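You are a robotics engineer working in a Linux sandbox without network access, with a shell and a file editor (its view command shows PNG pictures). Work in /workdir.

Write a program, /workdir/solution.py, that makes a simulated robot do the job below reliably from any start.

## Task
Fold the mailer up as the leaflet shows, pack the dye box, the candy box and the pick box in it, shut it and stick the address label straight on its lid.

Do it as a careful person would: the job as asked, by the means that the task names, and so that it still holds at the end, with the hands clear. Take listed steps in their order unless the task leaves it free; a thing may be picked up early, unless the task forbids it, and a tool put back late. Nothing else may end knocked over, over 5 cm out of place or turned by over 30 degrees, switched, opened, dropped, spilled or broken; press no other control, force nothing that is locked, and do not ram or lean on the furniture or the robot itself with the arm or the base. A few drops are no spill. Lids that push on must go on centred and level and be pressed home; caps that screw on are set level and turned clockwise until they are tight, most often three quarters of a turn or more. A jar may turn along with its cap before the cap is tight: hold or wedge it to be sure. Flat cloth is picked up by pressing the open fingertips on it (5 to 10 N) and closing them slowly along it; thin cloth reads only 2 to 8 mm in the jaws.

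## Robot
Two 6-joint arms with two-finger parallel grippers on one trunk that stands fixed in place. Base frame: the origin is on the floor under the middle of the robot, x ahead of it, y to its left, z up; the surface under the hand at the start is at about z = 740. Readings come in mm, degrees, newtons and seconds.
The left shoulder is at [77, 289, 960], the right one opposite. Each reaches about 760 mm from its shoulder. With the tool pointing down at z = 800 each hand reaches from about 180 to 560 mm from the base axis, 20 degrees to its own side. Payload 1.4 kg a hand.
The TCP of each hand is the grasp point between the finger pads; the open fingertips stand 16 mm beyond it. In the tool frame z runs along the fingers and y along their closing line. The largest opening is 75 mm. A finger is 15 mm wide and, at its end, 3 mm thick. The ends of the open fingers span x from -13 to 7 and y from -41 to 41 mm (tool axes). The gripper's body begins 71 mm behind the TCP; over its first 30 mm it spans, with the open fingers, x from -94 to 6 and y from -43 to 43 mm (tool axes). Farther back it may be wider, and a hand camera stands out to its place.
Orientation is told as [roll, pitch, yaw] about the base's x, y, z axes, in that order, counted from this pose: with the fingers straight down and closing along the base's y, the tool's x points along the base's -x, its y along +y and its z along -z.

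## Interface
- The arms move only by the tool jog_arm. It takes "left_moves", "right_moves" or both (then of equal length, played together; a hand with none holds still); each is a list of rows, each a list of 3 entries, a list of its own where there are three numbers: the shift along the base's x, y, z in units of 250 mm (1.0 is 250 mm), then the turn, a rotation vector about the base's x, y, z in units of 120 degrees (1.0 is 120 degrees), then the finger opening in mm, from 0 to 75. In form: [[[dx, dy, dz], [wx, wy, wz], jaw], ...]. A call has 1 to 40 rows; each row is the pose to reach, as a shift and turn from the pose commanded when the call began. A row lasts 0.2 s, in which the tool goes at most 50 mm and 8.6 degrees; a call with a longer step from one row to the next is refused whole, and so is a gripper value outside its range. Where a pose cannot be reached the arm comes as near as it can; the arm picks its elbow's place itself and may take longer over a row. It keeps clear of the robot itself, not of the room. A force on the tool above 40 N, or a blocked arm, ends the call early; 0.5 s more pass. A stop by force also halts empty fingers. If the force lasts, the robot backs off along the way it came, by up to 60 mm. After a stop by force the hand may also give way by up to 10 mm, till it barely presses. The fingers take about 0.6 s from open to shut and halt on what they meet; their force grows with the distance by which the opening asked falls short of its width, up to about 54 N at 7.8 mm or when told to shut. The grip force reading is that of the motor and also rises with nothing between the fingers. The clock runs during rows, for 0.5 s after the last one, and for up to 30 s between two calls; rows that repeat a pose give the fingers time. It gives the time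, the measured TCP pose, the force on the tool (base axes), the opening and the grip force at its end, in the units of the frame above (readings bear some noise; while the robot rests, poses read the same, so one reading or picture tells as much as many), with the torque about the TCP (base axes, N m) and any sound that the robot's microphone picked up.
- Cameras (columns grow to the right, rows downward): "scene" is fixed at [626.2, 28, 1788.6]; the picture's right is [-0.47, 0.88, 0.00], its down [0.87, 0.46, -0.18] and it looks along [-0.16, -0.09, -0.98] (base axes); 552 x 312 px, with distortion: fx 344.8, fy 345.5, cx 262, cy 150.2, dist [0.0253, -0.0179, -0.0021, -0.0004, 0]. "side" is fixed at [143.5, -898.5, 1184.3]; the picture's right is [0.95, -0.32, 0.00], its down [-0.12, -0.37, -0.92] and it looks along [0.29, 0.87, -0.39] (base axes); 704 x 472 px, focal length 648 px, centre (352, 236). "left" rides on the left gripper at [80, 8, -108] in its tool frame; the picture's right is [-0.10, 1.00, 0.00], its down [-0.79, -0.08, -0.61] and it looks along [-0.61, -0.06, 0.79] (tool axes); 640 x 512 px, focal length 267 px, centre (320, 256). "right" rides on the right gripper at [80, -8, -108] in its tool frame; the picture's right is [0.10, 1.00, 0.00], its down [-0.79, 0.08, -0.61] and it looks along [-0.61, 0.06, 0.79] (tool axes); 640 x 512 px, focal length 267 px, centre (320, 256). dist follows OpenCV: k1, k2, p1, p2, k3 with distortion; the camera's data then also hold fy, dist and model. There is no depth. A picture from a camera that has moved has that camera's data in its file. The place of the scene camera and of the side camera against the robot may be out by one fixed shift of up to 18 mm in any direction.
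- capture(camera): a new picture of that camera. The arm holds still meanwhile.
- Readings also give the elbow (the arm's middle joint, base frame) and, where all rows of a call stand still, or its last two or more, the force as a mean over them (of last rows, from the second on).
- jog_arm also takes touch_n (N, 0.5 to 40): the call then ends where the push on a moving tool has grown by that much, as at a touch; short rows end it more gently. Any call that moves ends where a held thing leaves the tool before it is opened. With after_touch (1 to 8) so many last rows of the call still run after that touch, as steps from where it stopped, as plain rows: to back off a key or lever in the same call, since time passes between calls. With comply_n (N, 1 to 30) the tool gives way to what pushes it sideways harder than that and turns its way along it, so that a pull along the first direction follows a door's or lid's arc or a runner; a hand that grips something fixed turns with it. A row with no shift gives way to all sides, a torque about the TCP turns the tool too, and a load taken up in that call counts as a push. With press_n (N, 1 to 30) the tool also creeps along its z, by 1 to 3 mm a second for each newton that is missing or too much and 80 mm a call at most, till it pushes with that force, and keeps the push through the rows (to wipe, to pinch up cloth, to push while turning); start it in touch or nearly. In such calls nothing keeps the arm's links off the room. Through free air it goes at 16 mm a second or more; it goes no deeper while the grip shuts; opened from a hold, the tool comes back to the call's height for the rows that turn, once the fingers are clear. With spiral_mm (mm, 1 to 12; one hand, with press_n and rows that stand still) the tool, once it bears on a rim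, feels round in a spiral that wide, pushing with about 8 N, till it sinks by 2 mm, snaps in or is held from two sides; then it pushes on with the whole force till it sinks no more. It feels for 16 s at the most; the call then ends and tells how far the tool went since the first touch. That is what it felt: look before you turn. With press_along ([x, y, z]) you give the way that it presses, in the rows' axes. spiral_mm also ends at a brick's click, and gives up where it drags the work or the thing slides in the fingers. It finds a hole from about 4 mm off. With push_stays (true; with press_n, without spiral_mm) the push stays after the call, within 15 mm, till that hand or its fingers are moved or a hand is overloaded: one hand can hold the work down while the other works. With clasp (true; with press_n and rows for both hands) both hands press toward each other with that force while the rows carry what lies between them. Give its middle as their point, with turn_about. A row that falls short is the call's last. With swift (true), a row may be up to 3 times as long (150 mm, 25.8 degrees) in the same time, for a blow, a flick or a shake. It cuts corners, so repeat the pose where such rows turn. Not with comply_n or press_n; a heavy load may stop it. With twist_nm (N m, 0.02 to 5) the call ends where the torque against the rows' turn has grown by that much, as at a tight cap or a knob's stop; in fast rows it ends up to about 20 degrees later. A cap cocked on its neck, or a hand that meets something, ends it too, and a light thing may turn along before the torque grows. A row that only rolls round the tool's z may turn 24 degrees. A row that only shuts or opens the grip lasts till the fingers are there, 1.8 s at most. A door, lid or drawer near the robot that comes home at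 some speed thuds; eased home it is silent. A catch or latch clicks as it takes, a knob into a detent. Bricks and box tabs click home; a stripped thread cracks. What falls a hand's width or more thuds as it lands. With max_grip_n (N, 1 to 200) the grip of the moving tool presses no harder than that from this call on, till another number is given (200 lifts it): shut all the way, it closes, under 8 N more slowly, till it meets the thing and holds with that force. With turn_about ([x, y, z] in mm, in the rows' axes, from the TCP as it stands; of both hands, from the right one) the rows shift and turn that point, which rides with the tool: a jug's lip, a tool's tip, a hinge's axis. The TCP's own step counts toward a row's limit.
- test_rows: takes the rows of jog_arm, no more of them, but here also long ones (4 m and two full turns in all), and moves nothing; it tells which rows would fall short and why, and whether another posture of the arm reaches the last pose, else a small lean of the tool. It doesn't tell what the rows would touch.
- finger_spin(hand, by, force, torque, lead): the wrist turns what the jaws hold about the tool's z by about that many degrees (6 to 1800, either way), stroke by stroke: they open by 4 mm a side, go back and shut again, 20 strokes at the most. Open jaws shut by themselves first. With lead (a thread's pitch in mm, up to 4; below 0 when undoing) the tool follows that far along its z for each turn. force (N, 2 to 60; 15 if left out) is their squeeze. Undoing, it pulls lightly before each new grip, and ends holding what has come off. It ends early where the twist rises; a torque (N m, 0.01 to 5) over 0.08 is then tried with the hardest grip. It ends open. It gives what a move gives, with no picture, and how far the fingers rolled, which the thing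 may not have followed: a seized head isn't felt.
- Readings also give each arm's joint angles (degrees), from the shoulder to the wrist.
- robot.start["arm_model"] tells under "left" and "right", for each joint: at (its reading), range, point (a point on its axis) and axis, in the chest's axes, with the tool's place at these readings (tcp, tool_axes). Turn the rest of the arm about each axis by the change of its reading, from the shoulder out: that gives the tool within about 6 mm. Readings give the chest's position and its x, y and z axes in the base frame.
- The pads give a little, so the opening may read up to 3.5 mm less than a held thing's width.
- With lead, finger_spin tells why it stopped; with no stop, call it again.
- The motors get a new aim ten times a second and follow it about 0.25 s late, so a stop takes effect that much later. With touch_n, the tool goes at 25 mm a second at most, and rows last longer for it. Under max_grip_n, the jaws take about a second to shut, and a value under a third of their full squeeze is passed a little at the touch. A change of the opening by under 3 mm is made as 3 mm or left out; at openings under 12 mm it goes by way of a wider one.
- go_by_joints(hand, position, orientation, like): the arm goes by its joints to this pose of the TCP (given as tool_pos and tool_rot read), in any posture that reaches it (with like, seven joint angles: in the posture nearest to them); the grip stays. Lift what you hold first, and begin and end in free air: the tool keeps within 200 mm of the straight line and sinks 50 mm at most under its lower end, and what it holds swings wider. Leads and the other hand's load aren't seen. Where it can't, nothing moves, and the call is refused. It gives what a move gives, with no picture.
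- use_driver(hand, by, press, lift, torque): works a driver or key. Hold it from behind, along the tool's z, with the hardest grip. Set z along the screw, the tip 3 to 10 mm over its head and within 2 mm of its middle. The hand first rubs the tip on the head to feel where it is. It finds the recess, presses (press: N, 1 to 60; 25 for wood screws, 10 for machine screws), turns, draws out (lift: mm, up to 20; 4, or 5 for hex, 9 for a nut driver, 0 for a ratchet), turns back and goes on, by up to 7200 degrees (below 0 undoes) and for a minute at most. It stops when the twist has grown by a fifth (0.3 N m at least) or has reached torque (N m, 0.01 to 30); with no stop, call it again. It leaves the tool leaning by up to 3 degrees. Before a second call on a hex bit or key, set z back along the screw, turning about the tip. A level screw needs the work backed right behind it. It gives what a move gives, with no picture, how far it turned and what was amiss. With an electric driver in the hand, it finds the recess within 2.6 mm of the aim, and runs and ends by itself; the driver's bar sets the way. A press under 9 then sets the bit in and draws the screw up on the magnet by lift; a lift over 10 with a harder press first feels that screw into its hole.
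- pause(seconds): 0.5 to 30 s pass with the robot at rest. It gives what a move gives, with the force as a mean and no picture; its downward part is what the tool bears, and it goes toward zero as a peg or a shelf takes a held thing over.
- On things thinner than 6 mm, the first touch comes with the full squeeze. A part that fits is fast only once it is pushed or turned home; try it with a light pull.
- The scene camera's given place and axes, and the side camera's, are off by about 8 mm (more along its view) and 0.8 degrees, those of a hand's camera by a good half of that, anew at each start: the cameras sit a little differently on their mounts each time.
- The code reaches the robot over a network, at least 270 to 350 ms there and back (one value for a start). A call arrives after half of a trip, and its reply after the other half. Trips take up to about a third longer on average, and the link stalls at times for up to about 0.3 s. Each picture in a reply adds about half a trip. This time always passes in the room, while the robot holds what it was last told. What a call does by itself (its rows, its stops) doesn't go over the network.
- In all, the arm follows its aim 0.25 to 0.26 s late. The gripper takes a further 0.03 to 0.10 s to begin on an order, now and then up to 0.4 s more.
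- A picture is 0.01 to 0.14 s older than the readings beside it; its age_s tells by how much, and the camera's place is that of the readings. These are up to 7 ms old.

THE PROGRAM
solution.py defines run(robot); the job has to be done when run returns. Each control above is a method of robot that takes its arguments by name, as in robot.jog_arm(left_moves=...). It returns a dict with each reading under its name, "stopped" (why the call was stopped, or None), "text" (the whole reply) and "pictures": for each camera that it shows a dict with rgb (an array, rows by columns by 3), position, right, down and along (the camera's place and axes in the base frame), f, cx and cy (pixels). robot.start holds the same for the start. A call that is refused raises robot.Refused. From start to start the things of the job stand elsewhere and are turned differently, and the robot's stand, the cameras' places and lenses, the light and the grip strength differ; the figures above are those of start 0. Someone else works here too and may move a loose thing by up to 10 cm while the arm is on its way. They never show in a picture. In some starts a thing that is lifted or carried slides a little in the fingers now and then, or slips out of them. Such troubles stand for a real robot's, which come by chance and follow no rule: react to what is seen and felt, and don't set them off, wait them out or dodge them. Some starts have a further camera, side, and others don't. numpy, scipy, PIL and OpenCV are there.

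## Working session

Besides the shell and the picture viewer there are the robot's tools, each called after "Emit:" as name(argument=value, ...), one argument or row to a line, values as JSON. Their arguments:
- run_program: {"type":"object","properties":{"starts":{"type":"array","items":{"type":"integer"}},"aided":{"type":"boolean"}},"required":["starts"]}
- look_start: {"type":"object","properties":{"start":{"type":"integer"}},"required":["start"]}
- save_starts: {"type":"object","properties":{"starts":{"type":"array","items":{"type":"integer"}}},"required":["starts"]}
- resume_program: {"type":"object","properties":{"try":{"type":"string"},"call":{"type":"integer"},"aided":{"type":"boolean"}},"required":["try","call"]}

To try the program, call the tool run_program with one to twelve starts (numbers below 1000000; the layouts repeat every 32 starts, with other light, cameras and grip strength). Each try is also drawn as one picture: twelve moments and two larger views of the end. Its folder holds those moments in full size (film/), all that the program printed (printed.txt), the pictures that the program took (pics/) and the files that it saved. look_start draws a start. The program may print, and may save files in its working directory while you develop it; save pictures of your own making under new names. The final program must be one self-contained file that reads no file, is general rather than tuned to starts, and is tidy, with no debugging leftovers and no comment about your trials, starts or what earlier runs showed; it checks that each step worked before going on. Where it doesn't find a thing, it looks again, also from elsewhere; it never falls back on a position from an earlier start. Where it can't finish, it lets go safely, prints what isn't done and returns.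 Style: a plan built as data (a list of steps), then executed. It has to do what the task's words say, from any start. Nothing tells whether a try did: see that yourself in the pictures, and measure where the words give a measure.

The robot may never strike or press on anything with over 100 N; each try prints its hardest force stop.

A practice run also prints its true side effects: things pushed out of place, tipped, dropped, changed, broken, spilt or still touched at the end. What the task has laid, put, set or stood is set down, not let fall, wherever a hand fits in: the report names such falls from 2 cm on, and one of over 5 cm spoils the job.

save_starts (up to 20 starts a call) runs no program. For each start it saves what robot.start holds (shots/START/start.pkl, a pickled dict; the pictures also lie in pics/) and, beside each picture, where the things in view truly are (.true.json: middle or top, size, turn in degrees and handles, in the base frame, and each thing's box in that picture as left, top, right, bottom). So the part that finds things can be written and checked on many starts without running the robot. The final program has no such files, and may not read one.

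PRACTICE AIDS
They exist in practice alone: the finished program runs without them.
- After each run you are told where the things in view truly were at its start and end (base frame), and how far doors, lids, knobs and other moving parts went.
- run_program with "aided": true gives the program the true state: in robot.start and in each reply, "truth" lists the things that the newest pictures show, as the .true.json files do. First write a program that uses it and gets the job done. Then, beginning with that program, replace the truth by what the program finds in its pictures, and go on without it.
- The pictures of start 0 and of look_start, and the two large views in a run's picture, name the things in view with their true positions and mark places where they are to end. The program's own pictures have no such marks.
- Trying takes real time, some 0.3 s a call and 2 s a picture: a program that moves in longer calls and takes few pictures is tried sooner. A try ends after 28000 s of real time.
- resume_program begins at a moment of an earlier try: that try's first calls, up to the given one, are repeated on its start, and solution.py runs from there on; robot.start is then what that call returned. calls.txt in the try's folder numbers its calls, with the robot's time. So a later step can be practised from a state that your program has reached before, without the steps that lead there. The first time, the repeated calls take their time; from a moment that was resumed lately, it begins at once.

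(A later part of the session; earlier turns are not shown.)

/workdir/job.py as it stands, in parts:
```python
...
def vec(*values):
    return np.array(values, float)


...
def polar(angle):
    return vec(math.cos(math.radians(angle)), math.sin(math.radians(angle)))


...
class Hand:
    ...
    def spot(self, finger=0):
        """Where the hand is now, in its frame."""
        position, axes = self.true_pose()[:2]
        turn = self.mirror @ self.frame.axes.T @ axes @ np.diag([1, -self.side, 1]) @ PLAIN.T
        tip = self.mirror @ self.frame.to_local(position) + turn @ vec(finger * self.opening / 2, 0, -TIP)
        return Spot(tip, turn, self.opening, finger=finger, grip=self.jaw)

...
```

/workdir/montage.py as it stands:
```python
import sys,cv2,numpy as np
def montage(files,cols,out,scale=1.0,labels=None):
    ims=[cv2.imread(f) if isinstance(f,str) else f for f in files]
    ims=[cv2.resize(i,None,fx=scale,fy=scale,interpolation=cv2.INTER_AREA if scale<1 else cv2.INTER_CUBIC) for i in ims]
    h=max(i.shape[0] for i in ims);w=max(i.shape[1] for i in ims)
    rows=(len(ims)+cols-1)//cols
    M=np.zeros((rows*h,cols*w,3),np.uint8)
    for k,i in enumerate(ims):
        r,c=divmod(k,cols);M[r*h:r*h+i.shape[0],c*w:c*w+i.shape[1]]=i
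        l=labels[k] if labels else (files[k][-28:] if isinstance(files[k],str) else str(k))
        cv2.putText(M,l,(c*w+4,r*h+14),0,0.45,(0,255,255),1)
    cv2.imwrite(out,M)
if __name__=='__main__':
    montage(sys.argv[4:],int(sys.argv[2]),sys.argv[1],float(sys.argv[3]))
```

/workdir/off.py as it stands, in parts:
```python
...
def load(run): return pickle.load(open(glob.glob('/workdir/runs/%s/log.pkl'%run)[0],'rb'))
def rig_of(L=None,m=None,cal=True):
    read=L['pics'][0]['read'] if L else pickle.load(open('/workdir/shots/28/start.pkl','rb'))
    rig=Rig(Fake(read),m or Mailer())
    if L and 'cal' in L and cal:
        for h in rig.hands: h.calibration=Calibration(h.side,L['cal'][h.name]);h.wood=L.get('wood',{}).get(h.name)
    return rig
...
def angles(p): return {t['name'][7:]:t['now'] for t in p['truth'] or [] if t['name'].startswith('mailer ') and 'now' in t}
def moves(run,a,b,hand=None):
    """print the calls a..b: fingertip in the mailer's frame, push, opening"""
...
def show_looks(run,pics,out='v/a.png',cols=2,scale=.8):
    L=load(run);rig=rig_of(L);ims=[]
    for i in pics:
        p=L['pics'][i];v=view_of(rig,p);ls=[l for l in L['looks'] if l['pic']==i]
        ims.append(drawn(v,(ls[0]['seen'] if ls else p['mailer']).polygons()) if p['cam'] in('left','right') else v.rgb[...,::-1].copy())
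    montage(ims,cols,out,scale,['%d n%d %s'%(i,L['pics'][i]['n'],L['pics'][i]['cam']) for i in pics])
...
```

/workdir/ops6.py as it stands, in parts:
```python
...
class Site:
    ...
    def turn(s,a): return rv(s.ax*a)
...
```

```bash
cd /workdir; sed -n '/^def roll_work/,$p' src/i_fold.py | head -10; grep -n "^def \|^[A-Z_]* =" src/h_fold.py src/i_fold.py; sed -n '/^ROLL_START/,$p' src/h_fold.py
```

```text
src/h_fold.py:37:def back_ear(hand, sign=1, flip=0, lean=25):
src/h_fold.py:42:def inner_wall(hand):
src/h_fold.py:46:def front_wall(u=50, lean=10):
src/h_fold.py:51:ON_BASE = Spot((70, 0, 2), ry(12), 20).pressing(12)
src/h_fold.py:52:ON_SIDE = Spot((150, 10, 2), ry(10), 20).pressing(10)
src/h_fold.py:53:ON_FLAT_FRONT = Spot((30, -76, 2), rx(15) @ ry(22) @ rz(90)).raised().pressing(18)
src/h_fold.py:54:ON_WALL = Spot((100, -18, 48), rx(29))
src/h_fold.py:55:ON_FRONT = Spot((68, -59.5, 45), ry(30) @ rz(90))
src/h_fold.py:58:def ear_push(angle, radius=40, force=0):
src/h_fold.py:65:def front_ear_hold(angle, jaw=0, yaw=None):
src/h_fold.py:71:def back_ear_hold(wall, lean, ear=90, jaw=0):
src/h_fold.py:77:def tipped_up(angle, ear=90, jaw=0):
src/h_fold.py:83:def at_side(u, z, lean, jaw, back, push=(0, 0, 0)):
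src/h_fold.py:88:def on_roll(outer, inner, radius, lean, jaw, force, back):
src/h_fold.py:96:def on_rolled(jaw, height=38, force=0):
src/h_fold.py:101:ROLL_START = [at_side(265, 80, 30, 0, 10), at_side(270, 28, 42, 0, 10), at_side(265, 10, 42, 0, 10)]
src/h_fold.py:102:ROLL_UP = [at_side(225, 10, 42, 0, 10), at_side(200, 13, 42, 0, 10), on_roll(24, 28, 15, 42, 0, 0, 14),
src/h_fold.py:104:ROLL_IN = [at_side(87, 90, 40, 56, 27, (-6, 0, -2)), at_side(72, 83, 36, 50, 27, (-3, 0, -3)),
src/h_fold.py:108:def raising_grips(job, count):
src/h_fold.py:114:def done_by(hand, spots, hold=None):
src/h_fold.py:118:def side_work(job):
src/h_fold.py:124:def tipping_work(hand):
src/h_fold.py:128:def front_stroke_work(hand):
src/h_fold.py:132:def front_wall_work(hand):
src/h_fold.py:136:def raising_work(job, count):
src/h_fold.py:140:def ear_work(job):
src/h_fold.py:145:def roll_work(hand):
src/i_fold.py:5:def stroke(hand, leaf, angle, top, tilt):
src/i_fold.py:41:def look_at_leaf(job, hand, leaf):
src/i_fold.py:49:def raise_leaf(job, hand, leaf, goal, top=44):
src/i_fold.py:63:def take_leaf(job, hand, leaf, radius, angle):
src/i_fold.py:75:def best_handle(job, way):
src/i_fold.py:92:def bring_blank(job, spots, slack=6):
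src/i_fold.py:117:def held_down(hand, spot):
src/i_fold.py:127:def lay_out(job):
src/i_fold.py:134:def fold_back_ear(job, hand):
src/i_fold.py:153:def crease_inner_wall(job, hand):
src/i_fold.py:159:def take_back_ear(hand, hold):
src/i_fold.py:168:def crease_front_wall(job):
src/i_fold.py:185:def fold_front_wall(job):
src/i_fold.py:220:def fold_front_ear(job, hand):
src/i_fold.py:243:def raise_back_wall(job):
src/i_fold.py:265:def slide_by_ear(job):
src/i_fold.py:275:def roll(hand):
src/i_fold.py:289:def press_home(hand, heard):
src/i_fold.py:308:def roll_wall(job, hand, hold):
src/i_fold.py:328:def take_wall(hand, spot, back):
src/i_fold.py:337:def release_wall(hand):
src/i_fold.py:343:def fold_right_wall(job):
src/i_fold.py:349:def fold_left_wall(job):
ROLL_START = [at_side(265, 80, 30, 0, 10), at_side(270, 28, 42, 0, 10), at_side(265, 10, 42, 0, 10)]
ROLL_UP = [at_side(225, 10, 42, 0, 10), at_side(200, 13, 42, 0, 10), on_roll(24, 28, 15, 42, 0, 0, 14),
           on_roll(55, 26, 15, 42, 30, 3, 22), on_roll(86, 26, 15, 42, 60, 5, 27)]
ROLL_IN = [at_side(87, 90, 40, 56, 27, (-6, 0, -2)), at_side(72, 83, 36, 50, 27, (-3, 0, -3)),
           on_roll(90, 95, 34, 30, 48, 5, 34), on_roll(90, 120, 38, 16, 48, 5, 44), on_roll(90, 145, 42, 4, 42, 4, 50)]


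def raising_grips(job, count):
    """The hands take turns at the back ears to raise the back wall: each grip's hand, first and last angle, and lean."""
    angles = np.linspace(0, BACK_WALL_UP, count + 1)
    return [(job.rig.hands[(count - 1 - i) % 2], first, last, 37 - last) for i, (first, last) in enumerate(zip(angles, angles[1:]))]


def done_by(hand, spots, hold=None):
    return [(hand, spot) for spot in spots] + ([(hand.other, hold)] if hold else [])


def side_work(job):
    hand = job.rig.right
    spots = back_ear(hand, lean=30).strokes() + inner_wall(hand).strokes() + [ear_push(35, 62), ear_push(158), ON_BASE]
    return done_by(hand, spots) + done_by(hand.other, spots)


def tipping_work(hand):
    return done_by(hand, [tipped_up(0), tipped_up(TIPPED_UP)], ON_FLAT_FRONT)


def front_stroke_work(hand):
    return done_by(hand, [front_wall().astride(angle, 75, 6) for angle in (0, 40)], ON_SIDE)


def front_wall_work(hand):
    return done_by(hand, [front_wall(20, 35).pinched(angle, 34) for angle in (66, 100, 148)])


def raising_work(job, count):
    return [(hand, back_ear_hold(wall, lean)) for hand, *walls, lean in raising_grips(job, count) for wall in walls]


def ear_work(job):
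    spots = [front_ear_hold(angle) for angle in (14, 90, 158)] + [ON_SIDE]
    return done_by(job.rig.left, spots) + done_by(job.rig.right, spots) + raising_work(job, 4)


def roll_work(hand):
    hold = ON_WALL if hand.side > 0 else back_ear_hold(BACK_WALL_UP, 37 - BACK_WALL_UP)
    return done_by(hand, ROLL_START + ROLL_UP[1:] + ROLL_IN[::2] + [on_rolled(10, 26)], hold)
```

```bash
cd /workdir; python3 -c "
from off import *
moves('130_start18',407,440);print();moves('129_start18',407,421)"
```

```text
407 833 travel:407  l tip [49.4 98.1 22.2] jaw 2.0 push [ 1. -6.  3.] F [-5.  3. 15.] r tip [340.5   7.  199.6] jaw 0.0 push [-1. -4.  0.] F [-2.  1. -1.]  
408 835 swing:474  l tip [51.9 93.  25. ] jaw 2.0 push [  4. -18.  11.] F [ 4. -1. 13.] r tip [340.9   1.  200.9] jaw 0.0 push [-1. -1. -3.] F [-3.  0. -1.]  
409 837 grip:410   
410 839 travel:407  r tip [172.1 -67.7 168. ] jaw 0.0 push [0. 0. 2.] F [2. 2. 0.]  
412 842 travel:407  r tip [269.7 -19.9  75.7] jaw 0.0 push [ 2. -4.  9.] F [-2.  1. -0.]  
413 843 roll:1720  r tip [271.3 -26.6  26.2] jaw 0.0 push [-1.  2.  2.] F [-2.  0. -0.]  
414 844 roll:1721  r tip [266.1 -22.3   8.9] jaw 0.0 push [-0. -0.  2.] F [-1.  0.  1.]  
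415 849 roll:1722  r tip [122.6 -18.7  73.9] jaw 59.9 push [-2.  4. -0.] F [ 2. -2. -1.]  
416 853 roll:1723  l tip [94.7 30.2 24.7] jaw 2.0 push [  1. -22.  16.] F [ 3.  0. 14.] r tip [95.6 23.9 31. ] jaw 42.1 push [ 2.  6. -5.] F [-2. -1.  2.]  
417 855 roll:1724  r tip [92.  28.  38.3] jaw 19.0 push [ 2. -2.  2.] F [-0. -0.  4.]  
418 857 roll:1725  r tip [93.6 28.5 38.7] jaw 15.7 push [ 3. -3.  2.] F [-1. -1.  2.]  
419 860 press_home:1736  l tip [96.7 29.  21.8] jaw 2.0 push [  0. -24.  21.] F [ 4.  2. 16.] r tip [93.3 30.4 32.3] jaw 15.8 push [  3.  -3. -15.] F [-10.  -1.  22.]  
420 862 press_home:1736  r tip [92.9 30.8 31.7] jaw 16.0 push [  2.   1. -19.] F [-11.  -2.  20.]  
421 863 press_home:1736  r tip [92.4 31.1 30.3] jaw 16.0 push [  2.   3. -21.] F [-10.  -1.  22.]  
422 864 press_home:1736  r tip [92.6 31.7 29.6] jaw 16.0 push [  2.   5. -23.] F [-10.  -2.  23.]  
423 866 press_home:1736  r tip [92.4 32.6 28.2] jaw 16.0 push [  2.   2. -20.] F [-10.  -2.  24.]  
424 868 grip:410  r tip [93.6 32.7 28. ] jaw 12.3 push [  2.   1. -20.] F [-12.  -5.  27.]  
425 870 grip:410  r tip [93.6 32.7 27.9] jaw 14.4 push [  1.   2. -19.] F [-6. -4. 24.]  
426 872 grip:410  r tip [94.2 32.6 28. ] jaw 9.2 push [  1.   4. -21.] F [-7. -6. 24.]  
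427 875 grip:410  r tip [93.1 33.2 28. ] jaw 14.4 push [  2.  -0. -18.] F [-5. -2. 22.]  
428 877 press_home:1746  l tip [96.3 29.  22.6] jaw 2.0 push [  0. -24.  19.] F [ 3.  1. 14.] r tip [96.2 27.5 34.7] jaw 14.1 push [ 2. -1.  1.] F [ 2.  0. -4.]  
429 879 grip:410  r tip [96.6 27.1 34.5] jaw 8.4 push [ 1. -0. -0.] F [ 1.  1. -1.]  
430 882 press_home:1736  l tip [97.5 30.4 23.9] jaw 2.0 push [ -0. -24.  18.] F [0. 1. 6.] r tip [95.3 29.3 28. ] jaw 14.7 push [0. 0. 0.] F [-9. -3. 20.]  stopped in row 13 (right hand): the forc
431 885 grip:410  r tip [93.7 30.5 30.6] jaw 39.8 push [-0.  4. -6.] F [0. 2. 1.]  
432 886 nudge:413  r tip [95.3 27.4 88.8] jaw 39.6 push [  4. -17.  19.] F [ 1.  0. -3.]  
433 888 anchor:489  r tip [95.6 26.5 88.1] jaw 39.6 push [-0.  1. -0.] F [1. 2. 0.]  
434 890 grip:410  l tip [98.1 31.1 24.1] jaw 2.0 push [ -0. -26.  21.] F [ 2. -1.  6.]  
435 892 travel:407  l tip [98.2 31.  23.2] jaw 2.0 push [ -1. -28.  23.] F [-4.  2. 13.] r tip [ 131.9 -109.   169.8] jaw 0.0 push [-0. -2.  1.] F [0. 1. 1.]  
437 895 travel:407  r tip [268.1 -17.   78.1] jaw 0.0 push [-0. -4.  5.] F [-1.  2. -1.]  
438 896 roll:1720  r tip [271.4 -26.4  28. ] jaw 0.0 push [-4.  2. -3.] F [-2.  1.  0.]  
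439 898 roll:1721  r tip [267.6 -21.6   9.6] jaw 0.0 push [-4.  1. -3.] F [ 1. -0.  1.]  
440 903 roll:1722  r tip [123.8 -17.1  74.7] jaw 60.1 push [-6.  4. -5.] F [ 2. -0. -1.]  

407 833 travel:407  l tip [49.6 98.2 22.3] jaw 2.0 push [ 2. -6.  3.] F [-5.  2. 14.] r tip [340.8   6.6 199.7] jaw 0.0 push [-1. -4.  0.] F [-2.  1. -1.]  
408 835 swing:474  l tip [52.  93.4 24.6] jaw 2.0 push [  4. -19.  12.] F [ 2.  2. 12.] r tip [341.1   0.7 200.6] jaw 0.0 push [-0. -0. -2.] F [-3.  0. -1.]  
409 837 grip:410   
410 839 travel:407  r tip [171.8 -67.7 168.3] jaw 0.0 push [0. 1. 1.] F [2. 1. 1.]  
412 842 travel:407  r tip [269.5 -19.8  76. ] jaw 0.0 push [ 2. -4.  9.] F [-2.  1.  0.]  
413 843 roll:1720  r tip [271.3 -26.1  26.3] jaw 0.0 push [-1.  2.  1.] F [-1.  1.  0.]  
414 844 roll:1721  r tip [266.1 -22.    9. ] jaw 0.0 push [-1.  0.  1.] F [-1. -0.  2.]  
415 849 roll:1722  r tip [123.3 -18.4  74.1] jaw 59.9 push [-5.  4. -3.] F [ 3. -2. -2.]  
416 853 roll:1723  l tip [94.7 30.4 24.2] jaw 2.0 push [  1. -18.  11.] F [ 2.  1. 14.] r tip [95.8 23.6 30.8] jaw 42.1 push [ 2.  8. -5.] F [-2. -0.  2.]  
417 856 roll:1724  r tip [93.3 28.4 38.2] jaw 18.3 push [ 3. -4.  3.] F [-2.  0.  4.]  
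418 858 roll:1725  r tip [96.8 29.1 39.2] jaw 8.5 push [ 1. -1. -0.] F [ 1.  2. -0.]  
419 861 press_home:1736  l tip [95.1 30.3 23.4] jaw 2.0 push [  1. -19.  13.] F [ 1.  2. 17.] r tip [97.9 22.  23.4] jaw 13.6 push [ 2. -1. -7.] F [-4.  1. 13.] click, click 
420 863 press_home:1744  r tip [93.9 28.7 95.3] jaw 19.6 push [ 1. -1.  2.] F [ 1.  1. -2.]  
421 865 travel:407  r tip [  59.5 -110.3  171.2] jaw 0.0 push [-1.  0. -3.] F [-0. -0. -2.]  
```

```bash
cd /workdir; sed -n 83,100p src/h_fold.py; sed -n '243,362p' src/i_fold.py; sed -n 1,75p src/c_mailer.py; python3 -c "
from off import *
moves('128_start18',415,421);moves('128_start18',438,460);moves('129_start18',436,451)"
```

```text
def at_side(u, z, lean, jaw, back, push=(0, 0, 0)):
    """The inner fingertip at a side wall; the farther the hand leans back, the farther it reaches along the wall."""
    return Spot((u, np.interp(back, (27, 50), (-20, 30)), z), rx(back) @ ry(lean), jaw, push, -1)


def on_roll(outer, inner, radius, lean, jaw, force, back):
    """The inner finger against the inner wall, with the outer wall at one angle and the inner one folded on by another."""
    normal = polar(outer + inner - 90)
    top = vec(103.3, HALF) + 70 * polar(outer) + 6.8 * polar(outer + max(inner / 4, min(90, inner - 42)))
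    u, z = top + radius * polar(outer + inner) + HALF * normal
    return at_side(u, z, lean, jaw, back, (-force * normal[0], 0, -force * normal[1]))


def on_rolled(jaw, height=38, force=0):
    """The fingers astride a rolled wall, with the palm over its top."""
    return Spot((min(99.5, 106 - jaw / 2), 28, height), rx(50), jaw).pressing(force)


def raise_back_wall(job):
    """Swings the back wall up by its ears. The left hand keeps it up."""
    count = 2 if min(hand.leeway([spot]) for hand, spot in raising_work(job, 2)) > 3 else 4
    rest(job.rig.left)
    rest(job.rig.right)
    for hand, first, last, lean in raising_grips(job, count):
        crease = f"{hand.name} back ear"
        job.look(hand, ABOVE.shifted(20, -first, first / 2), {"back wall": (first - 15, first + 10), crease: (65, 105)})
        first, ear = job.angle("back wall"), job.angle(crease)
        take_back_ear(hand, back_ear_hold(first, lean, ear))
        if hand.other.opening < 10 and first > 10:
            hand.other.leave(distance=70)
            rest(hand.other)
        walls = np.linspace(first, last, 8)
        hand.swing([back_ear_hold(wall, lean, np.interp(wall - first, (0, 20), (ear, 90))) for wall in walls],
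                   8 if last < 50 else 14, rest=5, push_stays=True)
        job.mailer.angles.update({"back wall": last, crease: 90})
    job.look(job.rig.right, BEFORE, {"back wall": (60, 100)})
    if job.angle("back wall") < 78:
        raise Trouble("the back wall does not come up")


def slide_by_ear(job):
    """The left hand, which holds the back wall up, slides the mailer to where the right wall can be rolled."""
    hand, way = job.rig.left, way_to_station(job, roll_work(job.rig.right))
    if way:
        rest(hand.other)
        hold = hand.spot()
        hand.swing([hold] * (1 + len(way)), 6, [job.mailer] + way, rest=2, push_stays=True)
        job.mailer.put(way[-1])


def roll(hand):
    """Rolls a side wall over the two ears, pushing near its top so that both creases there break. Returns what was heard."""
    hand.travel(ROLL_START[0])
    hand.go(ROLL_START[1])
    hand.go(ROLL_START[2], speed=60, rest=2)
    hand.go(*ROLL_UP, speed=60, rest=1)
    hand.go(*ROLL_IN, speed=35, rest=1)
    heard = hand.go(on_rolled(30, 40), on_rolled(16), speed=25, rest=1)
    heard += hand.go(replace(on_rolled(9), grip=0), speed=25, rest=4, max_grip_n=200)
    if hand.opening < 6:
        raise Trouble("the wall has not come along")
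    return heard


def press_home(hand, heard):
    """The palm presses a rolled wall down. The fingers squeeze its tabs to their slots, then let them sink in."""
    height = 29
    for attempt in range(3):
        for _ in range(5):
            heard += hand.go(on_rolled(14, height, 12), speed=15, rest=2)
            if heard.count("click") > 1 or hand.force > 28 + attempt:
                break
            height -= min(3, (33 - hand.force) / 5)
        for _ in range(2):
            if heard.count("click") < 2:
                heard += hand.grip(0, 4) + hand.grip(14, 5)
        if heard.count("click") > (attempt < 1):
            hand.go(on_rolled(20), on_rolled(20, 95), speed=80)
            return
        heard += hand.go(on_rolled(14, 35), speed=30) + hand.grip(0, 4)
    raise Trouble("its tabs do not click")


def roll_wall(job, hand, hold):
    """Rolls a side wall, again if need be, while the other hand keeps its hold on the mailer."""
    outer, top, inner = (f"{hand.name} {part}" for part in ("outer wall", "wall top", "inner wall"))
    spans = {}
    for _ in range(4):
        hold()
        job.look(hand, BEFORE.shifted(70), spans)
        try:
            press_home(hand, roll(hand))
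            job.mailer.angles.update({outer: 90, top: 85, inner: 95, "front wall": 90, "back wall": 90,
                                      f"{hand.name} back ear": 90, f"{hand.name} front ear": 90})
            return
        except Trouble as trouble:
            print(f"While rolling the {hand.name} wall: {trouble}")
        hand.leave(40, 85)
        job.mailer.angles.update({outer: 50, top: 35, inner: 70})
        spans = {outer: (0, 95), top: (0, 90), inner: (0, 100)}
    raise Trouble(f"the {hand.name} wall does not click home")


def take_wall(hand, spot, back):
    """Takes hold of a standing wall from above."""
    hand.travel(spot.opened(34).backed(back))
    hand.go(spot.opened(34).backed(42), rest=1)
    hand.go(spot.opened(34), speed=80, rest=1)
    hand.pinch(spot)
    hand.go(spot.pressing(8), rest=1)


def release_wall(hand):
    hand.grip(30)
    hand.nudge(-60 * hand.aim[1][:, 2], speed=100)
    rest(hand)


def fold_right_wall(job):
    left, right = job.rig.hands
    slide_by_ear(job)
    roll_wall(job, right, lambda: left.grip(0, rest=6, press_n=12, press_along=DOWN, push_stays=True))


def fold_left_wall(job):
    left, right = job.rig.hands
    job.look(right, BEFORE)
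    take_wall(right, ON_WALL, 85)
    if left.opening < 10:
        left.grip(20)
        left.anchor()
        left.nudge((0, 0, 70), speed=60)
    rest(left)
    carry(job, right, ON_WALL, way_to_station(job, roll_work(left)))
    roll_wall(job, left, lambda: right.go(ON_WALL.pressing(8), rest=1))
    rest(left)
    carry(job, right, ON_WALL, way_to_station(job, closing_work(job)))
    release_wall(right)


# ---------------------------------------------------------------- the mailer

HALF = 1.4      # half the card's thickness; the hinges lie this high


def mirrored(outline):
    return [(-u, v) for u, v in outline[::-1]]


def both_halves(outline):
    return outline + mirrored(outline)


class Panel:
    """A piece of the blank, as it lies flat: its hinge, its outline and points along that outline."""

    def __init__(self, parent, hinge, axis, outline):
        self.parent, self.hinge, self.axis = parent, vec(*hinge, HALF), vec(*axis, 0)
        self.outline = vec(*[(u, v, HALF) for u, v in outline])
        points, tangents = [], []
        for start, end in zip(self.outline, np.roll(self.outline, -1, axis=0)):
            length = np.linalg.norm(end - start)
            count = max(1, int(length / 5))
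            points += [start + (end - start) * (i + 0.5) / count for i in range(count)]
            tangents += [(end - start) / length] * count
        self.points, self.tangents = np.array(points), np.array(tangents)

    def contains(self, points):
        (u0, v0, _), (u1, v1, _) = self.outline.T, np.roll(self.outline, -1, axis=0).T
        u, v = points[:, :1], points[:, 1:2]
        return (((v0 > v) != (v1 > v)) & (u < u0 + (u1 - u0) * (v - v0) / (v1 - v0 + 1e-9))).sum(axis=1) % 2 == 1


def cut_blank():
    ear = [(100, 61.5), (149.5, 61.5), (153.5, 65.5), (153.5, 110.5), (129, 124), (100, 126.5)]
    wing = [(92.5, 131.5), (104.6, 133.6), (114.7, 138.6), (124.8, 146.1), (134.9, 156.2), (152.8, 180.8),
            (152.8, 214.5), (92.5, 236.3)]
    panels = {
        "base": Panel(None, (0, 0), (1, 0), both_halves([(103.3, -59), (103.3, 59)])),
        "front wall": Panel("base", (0, -59), (-1, 0),
                            both_halves([(3, -118.6), (7.3, -121.2), (10.3, -128.5), (100, -128.5), (100, -59)])),
        "back wall": Panel("base", (0, 59), (1, 0), both_halves([(100, 59), (100, 129.2)])),
        "lid": Panel("back wall", (0, 129.2), (1, 0), both_halves([(92.5, 129.2), (92.5, 243.6)])),
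        "tuck flap": Panel("lid", (0, 243.6), (1, 0),
                           both_halves([(88.7, 243.6), (88.7, 287), (86, 296), (79, 303.5), (70, 306.6)])),
    }
    for side, sign in (("right", 1), ("left", -1)):
        for name, parent, hinge, outline in (
                ("outer wall", "base", 103.3, [(103.3, -59.2), (173.3, -59.2), (173.3, 59.2), (103.3, 59.2)]),
                ("wall top", side + " outer wall", 173.3, [(173.3, -56), (180.1, -55.7), (180.1, 55.7), (173.3, 56)]),
                ("inner wall", side + " wall top", 180.1, [(180.1, -55.7), (247.3, -53), (247.3, 53), (180.1, 55.7)]),
                ("back ear", "back wall", 100, ear),
                ("front ear", "front wall", 100, [(u, -v) for u, v in ear[::-1]]),
                ("lid wing", "lid", 92.5, wing)):
            outline = outline if sign > 0 else mirrored(outline)
            panels[f"{side} {name}"] = Panel(parent, (sign * hinge, 0), (0, -sign), outline)
    return panels


PANELS = cut_blank()


class Mailer(Frame):
    """The mailer: the place of its base's middle and the angle of each crease (0 flat, 90 folded)."""

    def __init__(self, x=0.0, y=0.0, yaw=-90.0):
        super().__init__(x, y, yaw)
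        self.angles = dict.fromkeys(PANELS, 0.0)

    def changed(self, place=None, **angles):
        other = Mailer(*(place if place is not None else (self.x, self.y, self.yaw)))
        other.angles = {**self.angles, **angles}
        return other
415 849 roll:1722  r tip [122.4 -18.9  73.4] jaw 59.9 push [2. 2. 2.] F [ 2. -2. -2.]  
416 854 roll:1723  l tip [94.7 31.3 24.2] jaw 2.0 push [  1. -17.  11.] F [ 2.  2. 14.] r tip [95.3 24.3 31.6] jaw 42.1 push [ 2.  7. -6.] F [-2. -0.  2.]  
417 856 roll:1724  r tip [93.5 28.1 38.4] jaw 18.1 push [ 3. -2.  1.] F [-3. -1.  4.]  
418 857 roll:1725  l tip [95.3 31.2 23.3] jaw 2.0 push [  1. -19.  14.] F [ 0.  2. 14.] r tip [97.4 28.5 38.7] jaw 8.5 push [ 1. -0. -0.] F [-1. -0.  0.]  
419 861 press_home:1736  r tip [98.3 21.3 23. ] jaw 14.6 push [ 2. -1. -8.] F [-4. -0. 16.] click, click 
421 863 press_home:1744  r tip [92.1 30.  96. ] jaw 19.6 push [ 2. -5.  4.] F [ 0.  0. -2.]  
438 890 travel:407  l tip [268.1 -17.4  76.3] jaw 0.0 push [ 2. -5.  9.] F [-2. -0.  0.]  
439 892 roll:1720  l tip [272.6 -24.5  26.4] jaw 0.0 push [-4.  2. -2.] F [-2. -2. -1.]  
440 893 roll:1721  l tip [266.9 -20.4   9.3] jaw 0.0 push [-3.  1. -2.] F [-1.  1.  1.]  
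441 898 roll:1722  l tip [121.9 -19.2  74.4] jaw 59.9 push [-3.  4. -1.] F [ 2.  1. -0.]  
442 902 roll:1723  l tip [93.9 24.  30.3] jaw 42.1 push [ 3.  4. -1.] F [-3. -0.  2.]  
443 905 roll:1724  l tip [92.6 27.2 37.8] jaw 19.5 push [1. 0. 1.] F [-2.  1.  2.]  
444 907 roll:1725  l tip [94.1 28.1 37.9] jaw 17.5 push [ 2. -2.  3.] F [-1.  2.  3.]  
445 910 press_home:1736  l tip [94.5 29.7 33.6] jaw 16.9 push [  1.   3. -19.] F [-13.   4.  26.] r tip [ 99.2 -20.6  47.5] jaw 8.7 push [-1.  1. -9.] F [-1. -2. 12.]  
447 912 grip:410  l tip [96.6 32.4 33.7] jaw 8.8 push [  2.  -4. -14.] F [-9.  2. 22.]  
449 915 grip:410  l tip [97.3 27.3 26. ] jaw 13.9 push [ 3. -8. -4.] F [-3.  2. 12.]  
451 917 grip:410  l tip [95.8 26.9 26. ] jaw 8.4 push [ 3. -7. -4.] F [-3.  3. 11.]  
453 920 grip:410  l tip [95.7 25.6 24.6] jaw 14.4 push [ 3. -9. -2.] F [ 0. -1.  8.] click, click 
455 922 press_home:1744  l tip [92.6 29.7 95.5] jaw 20.4 push [ 2. -6.  4.] F [ 0. -0. -3.]  
457 925 travel:407  l tip [376.4 -54.2 198.4] jaw 20.4 push [-1. -5.  4.] F [-3. -1. -1.]  
458 928 grip:410  l tip [376.8 -62.6 199.9] jaw 20.4 push [-1. -1.  1.] F [-3. -1. -2.] r tip [ 99.5 -19.7  46.7] jaw 29.7 push [-0. -2. -5.] F [-2. -2.  8.]  
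459 929 nudge:413  r tip [ 98.3 -49.9  94.5] jaw 29.7 push [ 2. -6.  8.] F [ 1.  0. -0.]  
460 931 travel:407  r tip [305.7 -56.5 197.7] jaw 29.7 push [-1. -5.  6.] F [-2.  0. -1.]  
436 889 travel:407  l tip [268.2 -17.5  76.4] jaw 0.0 push [ 2. -5.  9.] F [-2. -1.  0.]  
437 890 roll:1720  l tip [272.7 -24.5  26. ] jaw 0.0 push [-3.  3. -1.] F [-2. -0.  1.]  
438 892 roll:1721  l tip [266.4 -19.9  10. ] jaw 0.0 push [-3.  1. -3.] F [-0.  1.  1.]  
439 897 roll:1722  l tip [121.5 -19.6  74.7] jaw 59.9 push [-2.  3. -1.] F [ 2.  0. -2.]  
440 901 roll:1723  l tip [93.9 23.9 30.2] jaw 42.1 push [ 3.  4. -1.] F [-4.  0.  1.]  
441 904 roll:1724  l tip [92.7 27.1 37.1] jaw 19.5 push [ 2. -1.  2.] F [ 1. -0.  1.]  
442 905 roll:1725  l tip [93.9 27.5 37.9] jaw 16.9 push [ 2. -1.  1.] F [-1.  0.  2.]  
443 908 press_home:1736  l tip [93.5 29.4 32.8] jaw 16.2 push [  2.   2. -17.] F [-11.   3.  22.] r tip [ 99.8 -18.9  47.5] jaw 8.7 push [-0.  0. -8.] F [-1. -0. 12.]  
444 910 press_home:1736  l tip [93.5 29.6 32.2] jaw 16.2 push [  1.   4. -20.] F [-13.   4.  27.]  
445 912 grip:410  l tip [95.6 32.3 32.4] jaw 8.7 push [  2.  -3. -15.] F [-10.   3.  20.] r tip [100.4 -17.4  47.5] jaw 8.7 push [-0. -1. -6.] F [ 1. -1. 10.]  
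446 914 grip:410  l tip [95.4 27.  24.7] jaw 13.7 push [ 3. -8. -4.] F [-0. -0. 10.] click, click 
447 916 press_home:1744  l tip [92.7 29.3 94.4] jaw 19.7 push [ 2. -7.  5.] F [ 1.  2. -2.]  
448 919 travel:407  l tip [376.  -52.4 199.4] jaw 19.7 push [-1. -5.  1.] F [-3.  1. -1.]  
449 921 grip:410  l tip [375.9 -61.4 201.6] jaw 19.7 push [-0. -1. -4.] F [-3. -1. -2.] r tip [ 99.8 -17.8  46.9] jaw 29.7 push [ 0. -2. -3.] F [0. 0. 6.]  
450 922 nudge:413  r tip [101.  -49.9  95.2] jaw 29.7 push [ 2. -4.  5.] F [ 1.  0. -1.]  
451 924 travel:407  r tip [306.2 -56.  198.1] jaw 29.7 push [-1. -6.  5.] F [-3. -1. -1.]  
```

```bash
cd /workdir; cat > t.py <<'E'
from off import *
def palm(run,a,b,name):
    L=load(run);rig=rig_of(L);h=getattr(rig,name)
    for m in L['moves']:
        if a<=m['n']<=b:
            fr=[l for l in L['looks'] if L['pics'][l['pic']]['n']<m['n']][-1]['seen'];rig.last=m['read'];h.frame=fr;sp=h.spot()
            e=sp.tip+sp.turn@(0,-7,71);z=sp.turn[:,2]
            print(m['n'],m['where'][-4].split(':')[0] if len(m['where'])>3 else '','tip',sp.tip.round(1),'edge',e.round(1),'back %.0f out %.0f yaw %.0f'%(np.degrees(np.arctan2(-z[1],z[2])),np.degrees(np.arcsin(z[0])),np.degrees(np.arcsin(sp.turn[1,0]))),'jaw %.1f'%h.opening,'grip %.0f'%m['read'][name+'_gripper_force'],vec(*m['read'][name+'_contact_force']).round(),m['read'].get('heard') or '')
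if __name__=='__main__':
  palm('130_start18',416,431,'right');print();palm('129_start18',416,420,'right');print();palm('129_start18',440,447,'left');print();palm('128_start18',443,454,'left')
E
python3 t.py; cp t.py palm.py; ls runs/130_start18/film | head -20
```

```text
416 roll tip [95.6 23.9 31. ] edge [101.4 -33.3  73.2] back 48 out 4 yaw 5 jaw 42.1 grip 2 [-2. -1.  2.] 
417 roll tip [92.  28.  38.3] edge [ 93.7 -30.7  78.8] back 50 out 1 yaw 1 jaw 19.0 grip 27 [-0. -0.  4.] 
418 roll tip [93.6 28.5 38.7] edge [ 95.1 -30.4  79. ] back 50 out 1 yaw 0 jaw 15.7 grip 46 [-1. -1.  2.] 
419 press_home tip [93.3 30.4 32.3] edge [ 95.3 -29.2  71.3] back 51 out 2 yaw 1 jaw 15.8 grip 14 [-10.  -1.  22.] 
420 press_home tip [92.9 30.8 31.7] edge [ 94.7 -28.9  70.6] back 51 out 2 yaw 1 jaw 16.0 grip 14 [-11.  -2.  20.] 
421 press_home tip [92.4 31.1 30.3] edge [ 94.3 -28.7  69.2] back 51 out 2 yaw 1 jaw 16.0 grip 14 [-10.  -1.  22.] 
422 press_home tip [92.6 31.7 29.6] edge [ 94.5 -28.2  68.3] back 51 out 2 yaw 1 jaw 16.0 grip 15 [-10.  -2.  23.] 
423 press_home tip [92.4 32.6 28.2] edge [ 94.2 -27.4  66.7] back 52 out 2 yaw 1 jaw 16.0 grip 15 [-10.  -2.  24.] 
424 press_home tip [93.6 32.7 28. ] edge [ 95.1 -27.3  66.5] back 52 out 1 yaw 0 jaw 12.3 grip 51 [-12.  -5.  27.] 
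425 press_home tip [93.6 32.7 27.9] edge [ 94.9 -27.2  66.6] back 51 out 1 yaw 1 jaw 14.4 grip 2 [-6. -4. 24.] 
426 press_home tip [94.2 32.6 28. ] edge [ 95.7 -27.2  66.8] back 51 out 1 yaw 1 jaw 9.2 grip 60 [-7. -6. 24.] 
427 press_home tip [93.1 33.2 28. ] edge [ 94.9 -26.8  66.5] back 52 out 1 yaw 1 jaw 14.4 grip 2 [-5. -2. 22.] 
428 press_home tip [96.2 27.5 34.7] edge [ 97.4 -31.3  75.1] back 50 out 1 yaw 1 jaw 14.1 grip 0 [ 2.  0. -4.] 
429 press_home tip [96.6 27.1 34.5] edge [ 97.7 -31.6  75. ] back 50 out 1 yaw 1 jaw 8.4 grip 60 [ 1.  1. -1.] 
430 press_home tip [95.3 29.3 28. ] edge [ 96.5 -30.2  67.4] back 51 out 1 yaw 1 jaw 14.7 grip 2 [-9. -3. 20.] 
431 leave tip [93.7 30.5 30.6] edge [ 95.2 -29.4  69.5] back 51 out 1 yaw 1 jaw 39.8 grip 0 [0. 2. 1.] 

416 roll tip [95.8 23.6 30.8] edge [101.3 -33.6  73.1] back 48 out 4 yaw 5 jaw 42.1 grip 2 [-2. -0.  2.] 
417 roll tip [93.3 28.4 38.2] edge [ 94.8 -30.4  78.5] back 50 out 1 yaw 1 jaw 18.3 grip 20 [-2.  0.  4.] 
418 roll tip [96.8 29.1 39.2] edge [ 97.6 -30.1  79.1] back 50 out 1 yaw 1 jaw 8.5 grip 60 [ 1.  2. -0.] 
419 press_home tip [97.9 22.  23.4] edge [ 99.7 -35.6  65.5] back 48 out 1 yaw 1 jaw 13.6 grip 0 [-4.  1. 13.] click, click
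420 press_home tip [93.9 28.7 95.3] edge [ 94.9 -30.  135.8] back 50 out 1 yaw 1 jaw 19.6 grip 0 [ 1.  1. -2.] 

440 roll tip [93.9 23.9 30.2] edge [ 99.3 -33.4  72.4] back 48 out 4 yaw 4 jaw 42.1 grip 1 [-4.  0.  1.] 
441 roll tip [92.7 27.1 37.1] edge [ 94.  -31.5  77.8] back 50 out 1 yaw 1 jaw 19.5 grip 28 [ 1. -0.  1.] 
442 roll tip [93.9 27.5 37.9] edge [ 95.4 -31.1  78.6] back 50 out 1 yaw 0 jaw 16.9 grip 47 [-1.  0.  2.] 
443 press_home tip [93.5 29.4 32.8] edge [ 95.  -30.   72.3] back 51 out 1 yaw 1 jaw 16.2 grip 21 [-11.   3.  22.] 
444 press_home tip [93.5 29.6 32.2] edge [ 95.2 -29.8  71.6] back 51 out 1 yaw 1 jaw 16.2 grip 21 [-13.   4.  27.] 
445 press_home tip [95.6 32.3 32.4] edge [ 96.9 -27.6  71.1] back 51 out 1 yaw 1 jaw 8.7 grip 41 [-10.   3.  20.] 
446 press_home tip [95.4 27.  24.7] edge [ 97.2 -31.6  65.3] back 50 out 1 yaw 1 jaw 13.7 grip 0 [-0. -0. 10.] click, click
447 press_home tip [92.7 29.3 94.4] edge [ 93.6 -29.8 134.3] back 50 out 1 yaw 0 jaw 19.7 grip 0 [ 1.  2. -2.] 

443 roll tip [92.6 27.2 37.8] edge [ 93.7 -31.4  78.4] back 50 out 1 yaw 0 jaw 19.5 grip 28 [-2.  1.  2.] 
444 roll tip [94.1 28.1 37.9] edge [ 95.3 -30.6  78.4] back 50 out 1 yaw 0 jaw 17.5 grip 52 [-1.  2.  3.] 
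445 press_home tip [94.5 29.7 33.6] edge [ 95.7 -29.9  72.8] back 51 out 1 yaw 1 jaw 16.9 grip 28 [-13.   4.  26.] 
447 press_home tip [96.6 32.4 33.7] edge [ 97.5 -27.6  72.4] back 52 out 1 yaw 1 jaw 8.8 grip 29 [-9.  2. 22.] 
449 press_home tip [97.3 27.3 26. ] edge [ 98.8 -31.3  66.7] back 50 out 1 yaw 1 jaw 13.9 grip 0 [-3.  2. 12.] 
451 press_home tip [95.8 26.9 26. ] edge [ 97.5 -31.6  66.8] back 49 out 1 yaw 2 jaw 8.4 grip 60 [-3.  3. 11.] 
453 press_home tip [95.7 25.6 24.6] edge [ 97.7 -32.8  65.6] back 49 out 2 yaw 1 jaw 14.4 grip 0 [ 0. -1.  8.] click, click
00_830s.png
01_875s.png
02_875s.png
03_921s.png
04_971s.png
05_1023s.png
06_1023s.png
07_1078s.png
08_1093s.png
09_1111s.png
10_1111s.png
11_1111s.png
```

```bash
cd /workdir; cat > t.py <<'E'
from off import *
import sys
def tabs(run):
    L=load(run)
    ms={m['n']:m for m in L['moves']}
    for i,p in enumerate(L['pics']):
        a=angles(p);m=ms.get(p['n']-1) or ms.get(p['n']-2)
        if not m: continue
        w=' '.join(m['where'])
        if 'press_home' not in w and 'roll:' not in w: continue
        for h in('right','left'):
            k=[a.get(h+' '+n) for n in('outer wall','wall top','inner wall')]
            if any(x and x>40 for x in k):
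                s=''
                if k[1] and k[2]:
                    o=k[0] or 90
                    t=vec(103.3,1.4)+70*polar(o)+6.8*polar(o+k[1])+70.2*polar(o+k[1]+k[2]);s='tab %s'%t.round(1)
                print(run,p['n'],p['cam'],h,k,s,'jaw %.1f'%m['read'][h+'_opening'],'F %.0f'%m['read'][h+'_contact_force'][2],m['read'].get('heard') or '')
for r in sys.argv[1:]: tabs(r)
E
python3 t.py 128_start18 127_start18 126_start18 125_start18 2>&1 | tail -90; cp t.py tabs.py
```

```text
128_start18 420 side right [90.3, 89.2, 90.2] tab [95.8  1.3] jaw 14.6 F 16 click, click
128_start18 422 side right [89.6, 89.1, 90.3] tab [95.8  1.4] jaw 19.6 F -2 
128_start18 446 side right [89.8, 89.3, 91.1] tab [97.   1.3] jaw 8.7 F 12 
128_start18 446 side left [90.3, 80.0, 87.4] tab [81.3  4. ] jaw 16.9 F 26 
128_start18 448 side right [90.1, 89.3, 91.1] tab [97.   1.3] jaw 8.7 F 13 
128_start18 448 side left [90.0, 70.6, 109.5] tab [97.   3.5] jaw 8.8 F 22 
128_start18 450 side right [90.1, 89.3, 91.1] tab [97.   1.3] jaw 8.7 F 12 
128_start18 450 side left [89.9, 69.6, 109.2] tab [95.5  3.6] jaw 13.9 F 12 
128_start18 452 side right [90.2, 89.3, 91.1] tab [97.   1.3] jaw 8.7 F 13 
128_start18 452 side left [89.9, 73.9, 106.3] tab [97.   3.1] jaw 8.4 F 11 
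128_start18 454 side right [90.2, 89.3, 91.1] tab [97.   1.3] jaw 8.7 F 13 click, click
128_start18 454 side left [90.0, 82.7, 96.7] tab [95.8  2.1] jaw 14.4 F 8 click, click
128_start18 456 side right [90.2, 89.3, 91.1] tab [97.   1.3] jaw 8.7 F 14 
128_start18 456 side left [89.6, 82.8, 96.6] tab [95.8  2.1] jaw 20.4 F -3 
127_start18 420 side right [90.1, 74.2, 96.8] tab [85.8  3.9] jaw 14.8 F 7 
127_start18 422 side right [90.3, 69.5, 105.6] tab [90.9  3.8] jaw 12.0 F 9 
127_start18 424 side right [89.8, 69.5, 108.2] tab [94.1  3.7] jaw 10.6 F 16 
127_start18 426 side right [89.8, 69.5, 108.3] tab [94.2  3.7] jaw 10.6 F 17 
127_start18 428 side right [89.9, 69.4, 109.0] tab [95.   3.6] jaw 10.4 F 17 
127_start18 430 side right [90.0, 69.4, 109.0] tab [95.   3.6] jaw 10.4 F 29 
127_start18 432 side right [90.3, 69.4, 109.0] tab [95.   3.6] jaw 13.7 F 28 
127_start18 434 side right [90.4, 68.9, 109.6] tab [95.1  3.6] jaw 9.7 F 28 
127_start18 436 side right [90.4, 68.8, 109.9] tab [95.4  3.6] jaw 9.7 F 28 
127_start18 438 side right [89.9, 69.3, 109.4] tab [95.4  3.6] jaw 13.6 F -3 
127_start18 440 side right [89.9, 69.3, 109.5] tab [95.5  3.6] jaw 9.9 F 4 
127_start18 442 side right [90.1, 69.2, 109.6] tab [95.5  3.6] jaw 10.1 F 31 
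127_start18 444 side right [89.9, 69.9, 108.9] tab [95.4  3.6] jaw 13.3 F 29 
127_start18 446 side right [90.4, 68.8, 110.0] tab [95.5  3.6] jaw 9.7 F 30 
127_start18 448 side right [90.3, 68.8, 110.1] tab [95.6  3.6] jaw 9.9 F 29 
127_start18 450 side right [89.9, 69.2, 109.7] tab [95.6  3.6] jaw 13.9 F -3 
127_start18 452 side right [89.9, 69.2, 109.7] tab [95.6  3.6] jaw 10.2 F 2 
127_start18 454 side right [89.8, 89.7, 90.6] tab [96.9  1.3] jaw 9.9 F 28 click, click
127_start18 456 side right [89.6, 89.7, 89.7] tab [95.8  1.3] jaw 20.0 F -3 
125_start18 475 scene right [48.9, None, 75.6]  jaw 0.0 F -3 
```

```bash
cd /workdir; python3 -c "
from palm import *
palm('130_start18',440,468,'right');print();palm('130_start18',476,492,'right')
show_looks('130_start18',[0,1,2,3],cols=4,scale=.6)"
```

```text
440 roll tip [123.8 -17.1  74.7] edge [172.8 -45.4 118.1] back 25 out 44 yaw 18 jaw 60.1 grip 0 [ 2. -0. -1.] 
441 roll tip [99.6 24.6 30.9] edge [103.8 -32.9  73. ] back 48 out 3 yaw 4 jaw 42.3 grip 0 [-1. -1.  2.] 
442 roll tip [97.5 28.  38.1] edge [ 97.3 -31.   78.2] back 50 out -0 yaw -0 jaw 14.1 grip 4 [ 1.  3. -1.] 
443 roll tip [99.5 28.3 38.5] edge [ 99.  -30.7  78.5] back 50 out -0 yaw -1 jaw 8.4 grip 60 [3. 4. 0.] 
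444 press_home tip [97.1 23.  25.7] edge [ 98.3 -35.2  67. ] back 49 out 1 yaw 1 jaw 13.7 grip 1 [-3. -1. 16.] 
445 press_home tip [97.5 24.2 25.3] edge [ 98.4 -34.3  66.2] back 49 out 1 yaw 1 jaw 13.9 grip 2 [-10.  -4.  28.] 
446 press_home tip [98.9 24.5 25.3] edge [ 99.9 -33.9  66.2] back 49 out 1 yaw 1 jaw 8.5 grip 60 [-12.  -5.  29.] 
447 press_home tip [97.3 25.1 25.8] edge [ 98.5 -33.5  66.4] back 50 out 1 yaw 1 jaw 13.9 grip 2 [-8. -2. 25.] 
448 press_home tip [98.6 25.7 25.7] edge [ 99.4 -33.   66.3] back 50 out 1 yaw 1 jaw 8.5 grip 60 [-12.  -6.  27.] 
449 press_home tip [96.9 26.3 26.1] edge [ 97.8 -32.4  66.6] back 50 out 1 yaw 1 jaw 13.9 grip 1 [-8. -3. 26.] 
450 press_home tip [98.8 27.7 33.7] edge [ 99.2 -31.2  74.1] back 50 out 0 yaw 0 jaw 13.4 grip 0 [-1. -0. -4.] 
451 press_home tip [98.3 27.2 33.9] edge [ 98.8 -31.6  74.3] back 50 out 0 yaw 0 jaw 8.4 grip 60 [ 1.  1. -1.] 
452 press_home tip [99.5 23.7 24.9] edge [100.  -34.5  66.1] back 49 out 0 yaw 1 jaw 14.8 grip 2 [-12.  -4.  29.] 
453 press_home tip [98.1 25.  25.5] edge [ 99.  -33.4  66.5] back 49 out 1 yaw 1 jaw 8.5 grip 60 [-11.  -5.  28.] 
454 press_home tip [95.7 25.5 25.8] edge [ 96.9 -33.1  66.5] back 50 out 1 yaw 1 jaw 14.7 grip 2 [-7. -1. 23.] 
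455 press_home tip [97.6 25.9 25.9] edge [ 98.5 -32.8  66.5] back 50 out 1 yaw 1 jaw 8.5 grip 60 [-8. -5. 28.] 
456 press_home tip [95.5 26.7 26.3] edge [ 96.5 -32.1  66.6] back 50 out 1 yaw 1 jaw 14.6 grip 1 [-7. -0. 21.] 
457 press_home tip [97.7 27.3 33. ] edge [ 98.3 -31.4  73.5] back 50 out 1 yaw 0 jaw 14.6 grip 0 [ 0. -1. -3.] 
458 press_home tip [98.  27.4 33.4] edge [ 98.5 -31.4  73.8] back 50 out 0 yaw 0 jaw 8.4 grip 61 [ 2.  2. -1.] 
459 press_home tip [96.  25.6 25.8] edge [ 97.5 -33.   66.4] back 50 out 1 yaw 1 jaw 14.6 grip 2 [-8. -2. 25.] 
460 press_home tip [95.9 25.8 25.2] edge [ 97.4 -32.9  65.7] back 50 out 1 yaw 1 jaw 14.7 grip 2 [-10.  -3.  28.] 
461 press_home tip [97.6 26.1 25.7] edge [ 98.6 -32.5  66.3] back 50 out 1 yaw 1 jaw 8.5 grip 60 [-12.  -5.  28.] 
462 press_home tip [95.2 26.7 26. ] edge [ 96.3 -32.1  66.3] back 50 out 1 yaw 1 jaw 14.8 grip 2 [-8. -2. 25.] 
463 press_home tip [97.4 27.  26. ] edge [ 98.3 -31.9  66.2] back 50 out 1 yaw 1 jaw 8.5 grip 60 [-9. -3. 28.] 
464 press_home tip [95.  27.5 26.4] edge [ 96.2 -31.6  66.5] back 50 out 1 yaw 1 jaw 14.7 grip 1 [-6. -2. 25.] 
465 press_home tip [97.7 27.8 33.7] edge [ 98.3 -30.9  74.2] back 50 out 0 yaw 0 jaw 14.6 grip 0 [ 0.  0. -3.] 
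466 press_home tip [98.6 27.8 33.6] edge [ 98.9 -30.9  74.1] back 50 out 0 yaw 0 jaw 8.4 grip 60 [1. 2. 1.] 
467 leave tip [97.4 27.2 33.5] edge [ 98.  -31.5  74. ] back 50 out 0 yaw 0 jaw 40.5 grip 0 [ 2.  1. -2.] 
468 leave tip [ 97.2  27.  100. ] edge [ 97.7 -32.  140.1] back 50 out 0 yaw 0 jaw 40.5 grip 0 [-0. -1. -3.] 

476 roll tip [122.4 -16.   75.2] edge [171.3 -44.5 118.6] back 25 out 44 yaw 18 jaw 60.1 grip 0 [ 2. -2. -1.] 
477 roll tip [99.8 24.1 31. ] edge [103.7 -33.4  73.1] back 48 out 3 yaw 4 jaw 42.3 grip 0 [-2. -1.  2.] 
478 roll tip [95.9 28.9 38.4] edge [ 96.2 -30.2  78.3] back 50 out 0 yaw 0 jaw 17.1 grip 0 [-1.  2. -1.] 
479 roll tip [97.4 29.  38.8] edge [ 97.6 -30.1  78.7] back 50 out 0 yaw -0 jaw 8.4 grip 60 [2. 4. 0.] 
480 press_home tip [96.3 22.9 25.4] edge [ 97.9 -35.   67. ] back 49 out 1 yaw 1 jaw 14.6 grip 1 [-4. -2. 16.] 
481 press_home tip [96.  23.3 24.3] edge [ 97.5 -34.6  65.8] back 49 out 1 yaw 1 jaw 14.7 grip 2 [-11.  -2.  29.] 
482 press_home tip [97.  23.1 23.8] edge [ 98.7 -35.   65.2] back 49 out 1 yaw 2 jaw 8.5 grip 60 [-8. -3. 29.] 
483 press_home tip [95.1 24.9 25.2] edge [ 97.  -33.5  66.2] back 49 out 2 yaw 1 jaw 13.9 grip 2 [-9. -3. 28.] 
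484 press_home tip [96.8 25.2 25.3] edge [ 98.3 -33.2  66.2] back 49 out 1 yaw 1 jaw 8.5 grip 60 [-10.  -3.  27.] 
485 press_home tip [94.7 25.9 25.6] edge [ 96.4 -32.5  66.4] back 49 out 1 yaw 1 jaw 13.9 grip 2 [-8. -2. 24.] 
486 press_home tip [97.1 26.1 33. ] edge [ 98.  -32.4  73.8] back 50 out 1 yaw 1 jaw 13.6 grip 0 [ 2.  2. -3.] 
487 press_home tip [97.4 26.7 33.7] edge [ 98.1 -31.9  74.5] back 50 out 1 yaw 1 jaw 8.4 grip 60 [1. 5. 0.] 
488 press_home tip [95.9 24.6 25.4] edge [ 97.1 -33.9  66.3] back 49 out 1 yaw 1 jaw 14.6 grip 2 [-9. -3. 26.] 
489 press_home tip [96.2 24.4 24.9] edge [ 97.5 -34.1  65.7] back 50 out 1 yaw 1 jaw 14.7 grip 2 [-10.  -3.  28.] 
490 press_home tip [96.5 26.8 28. ] edge [ 97.8 -32.1  68.2] back 50 out 1 yaw 1 jaw 8.5 grip 60 [-4. -2. 12.] 
491 leave tip [94.6 27.5 29.3] edge [ 96.4 -31.6  69.2] back 50 out 1 yaw 1 jaw 39.5 grip 0 [-0.  0.  0.] 
492 leave tip [95.3 25.4 91.9] edge [ 97.2 -33.3 132.3] back 50 out 1 yaw 1 jaw 39.5 grip 0 [-1. -1. -3.] 
```

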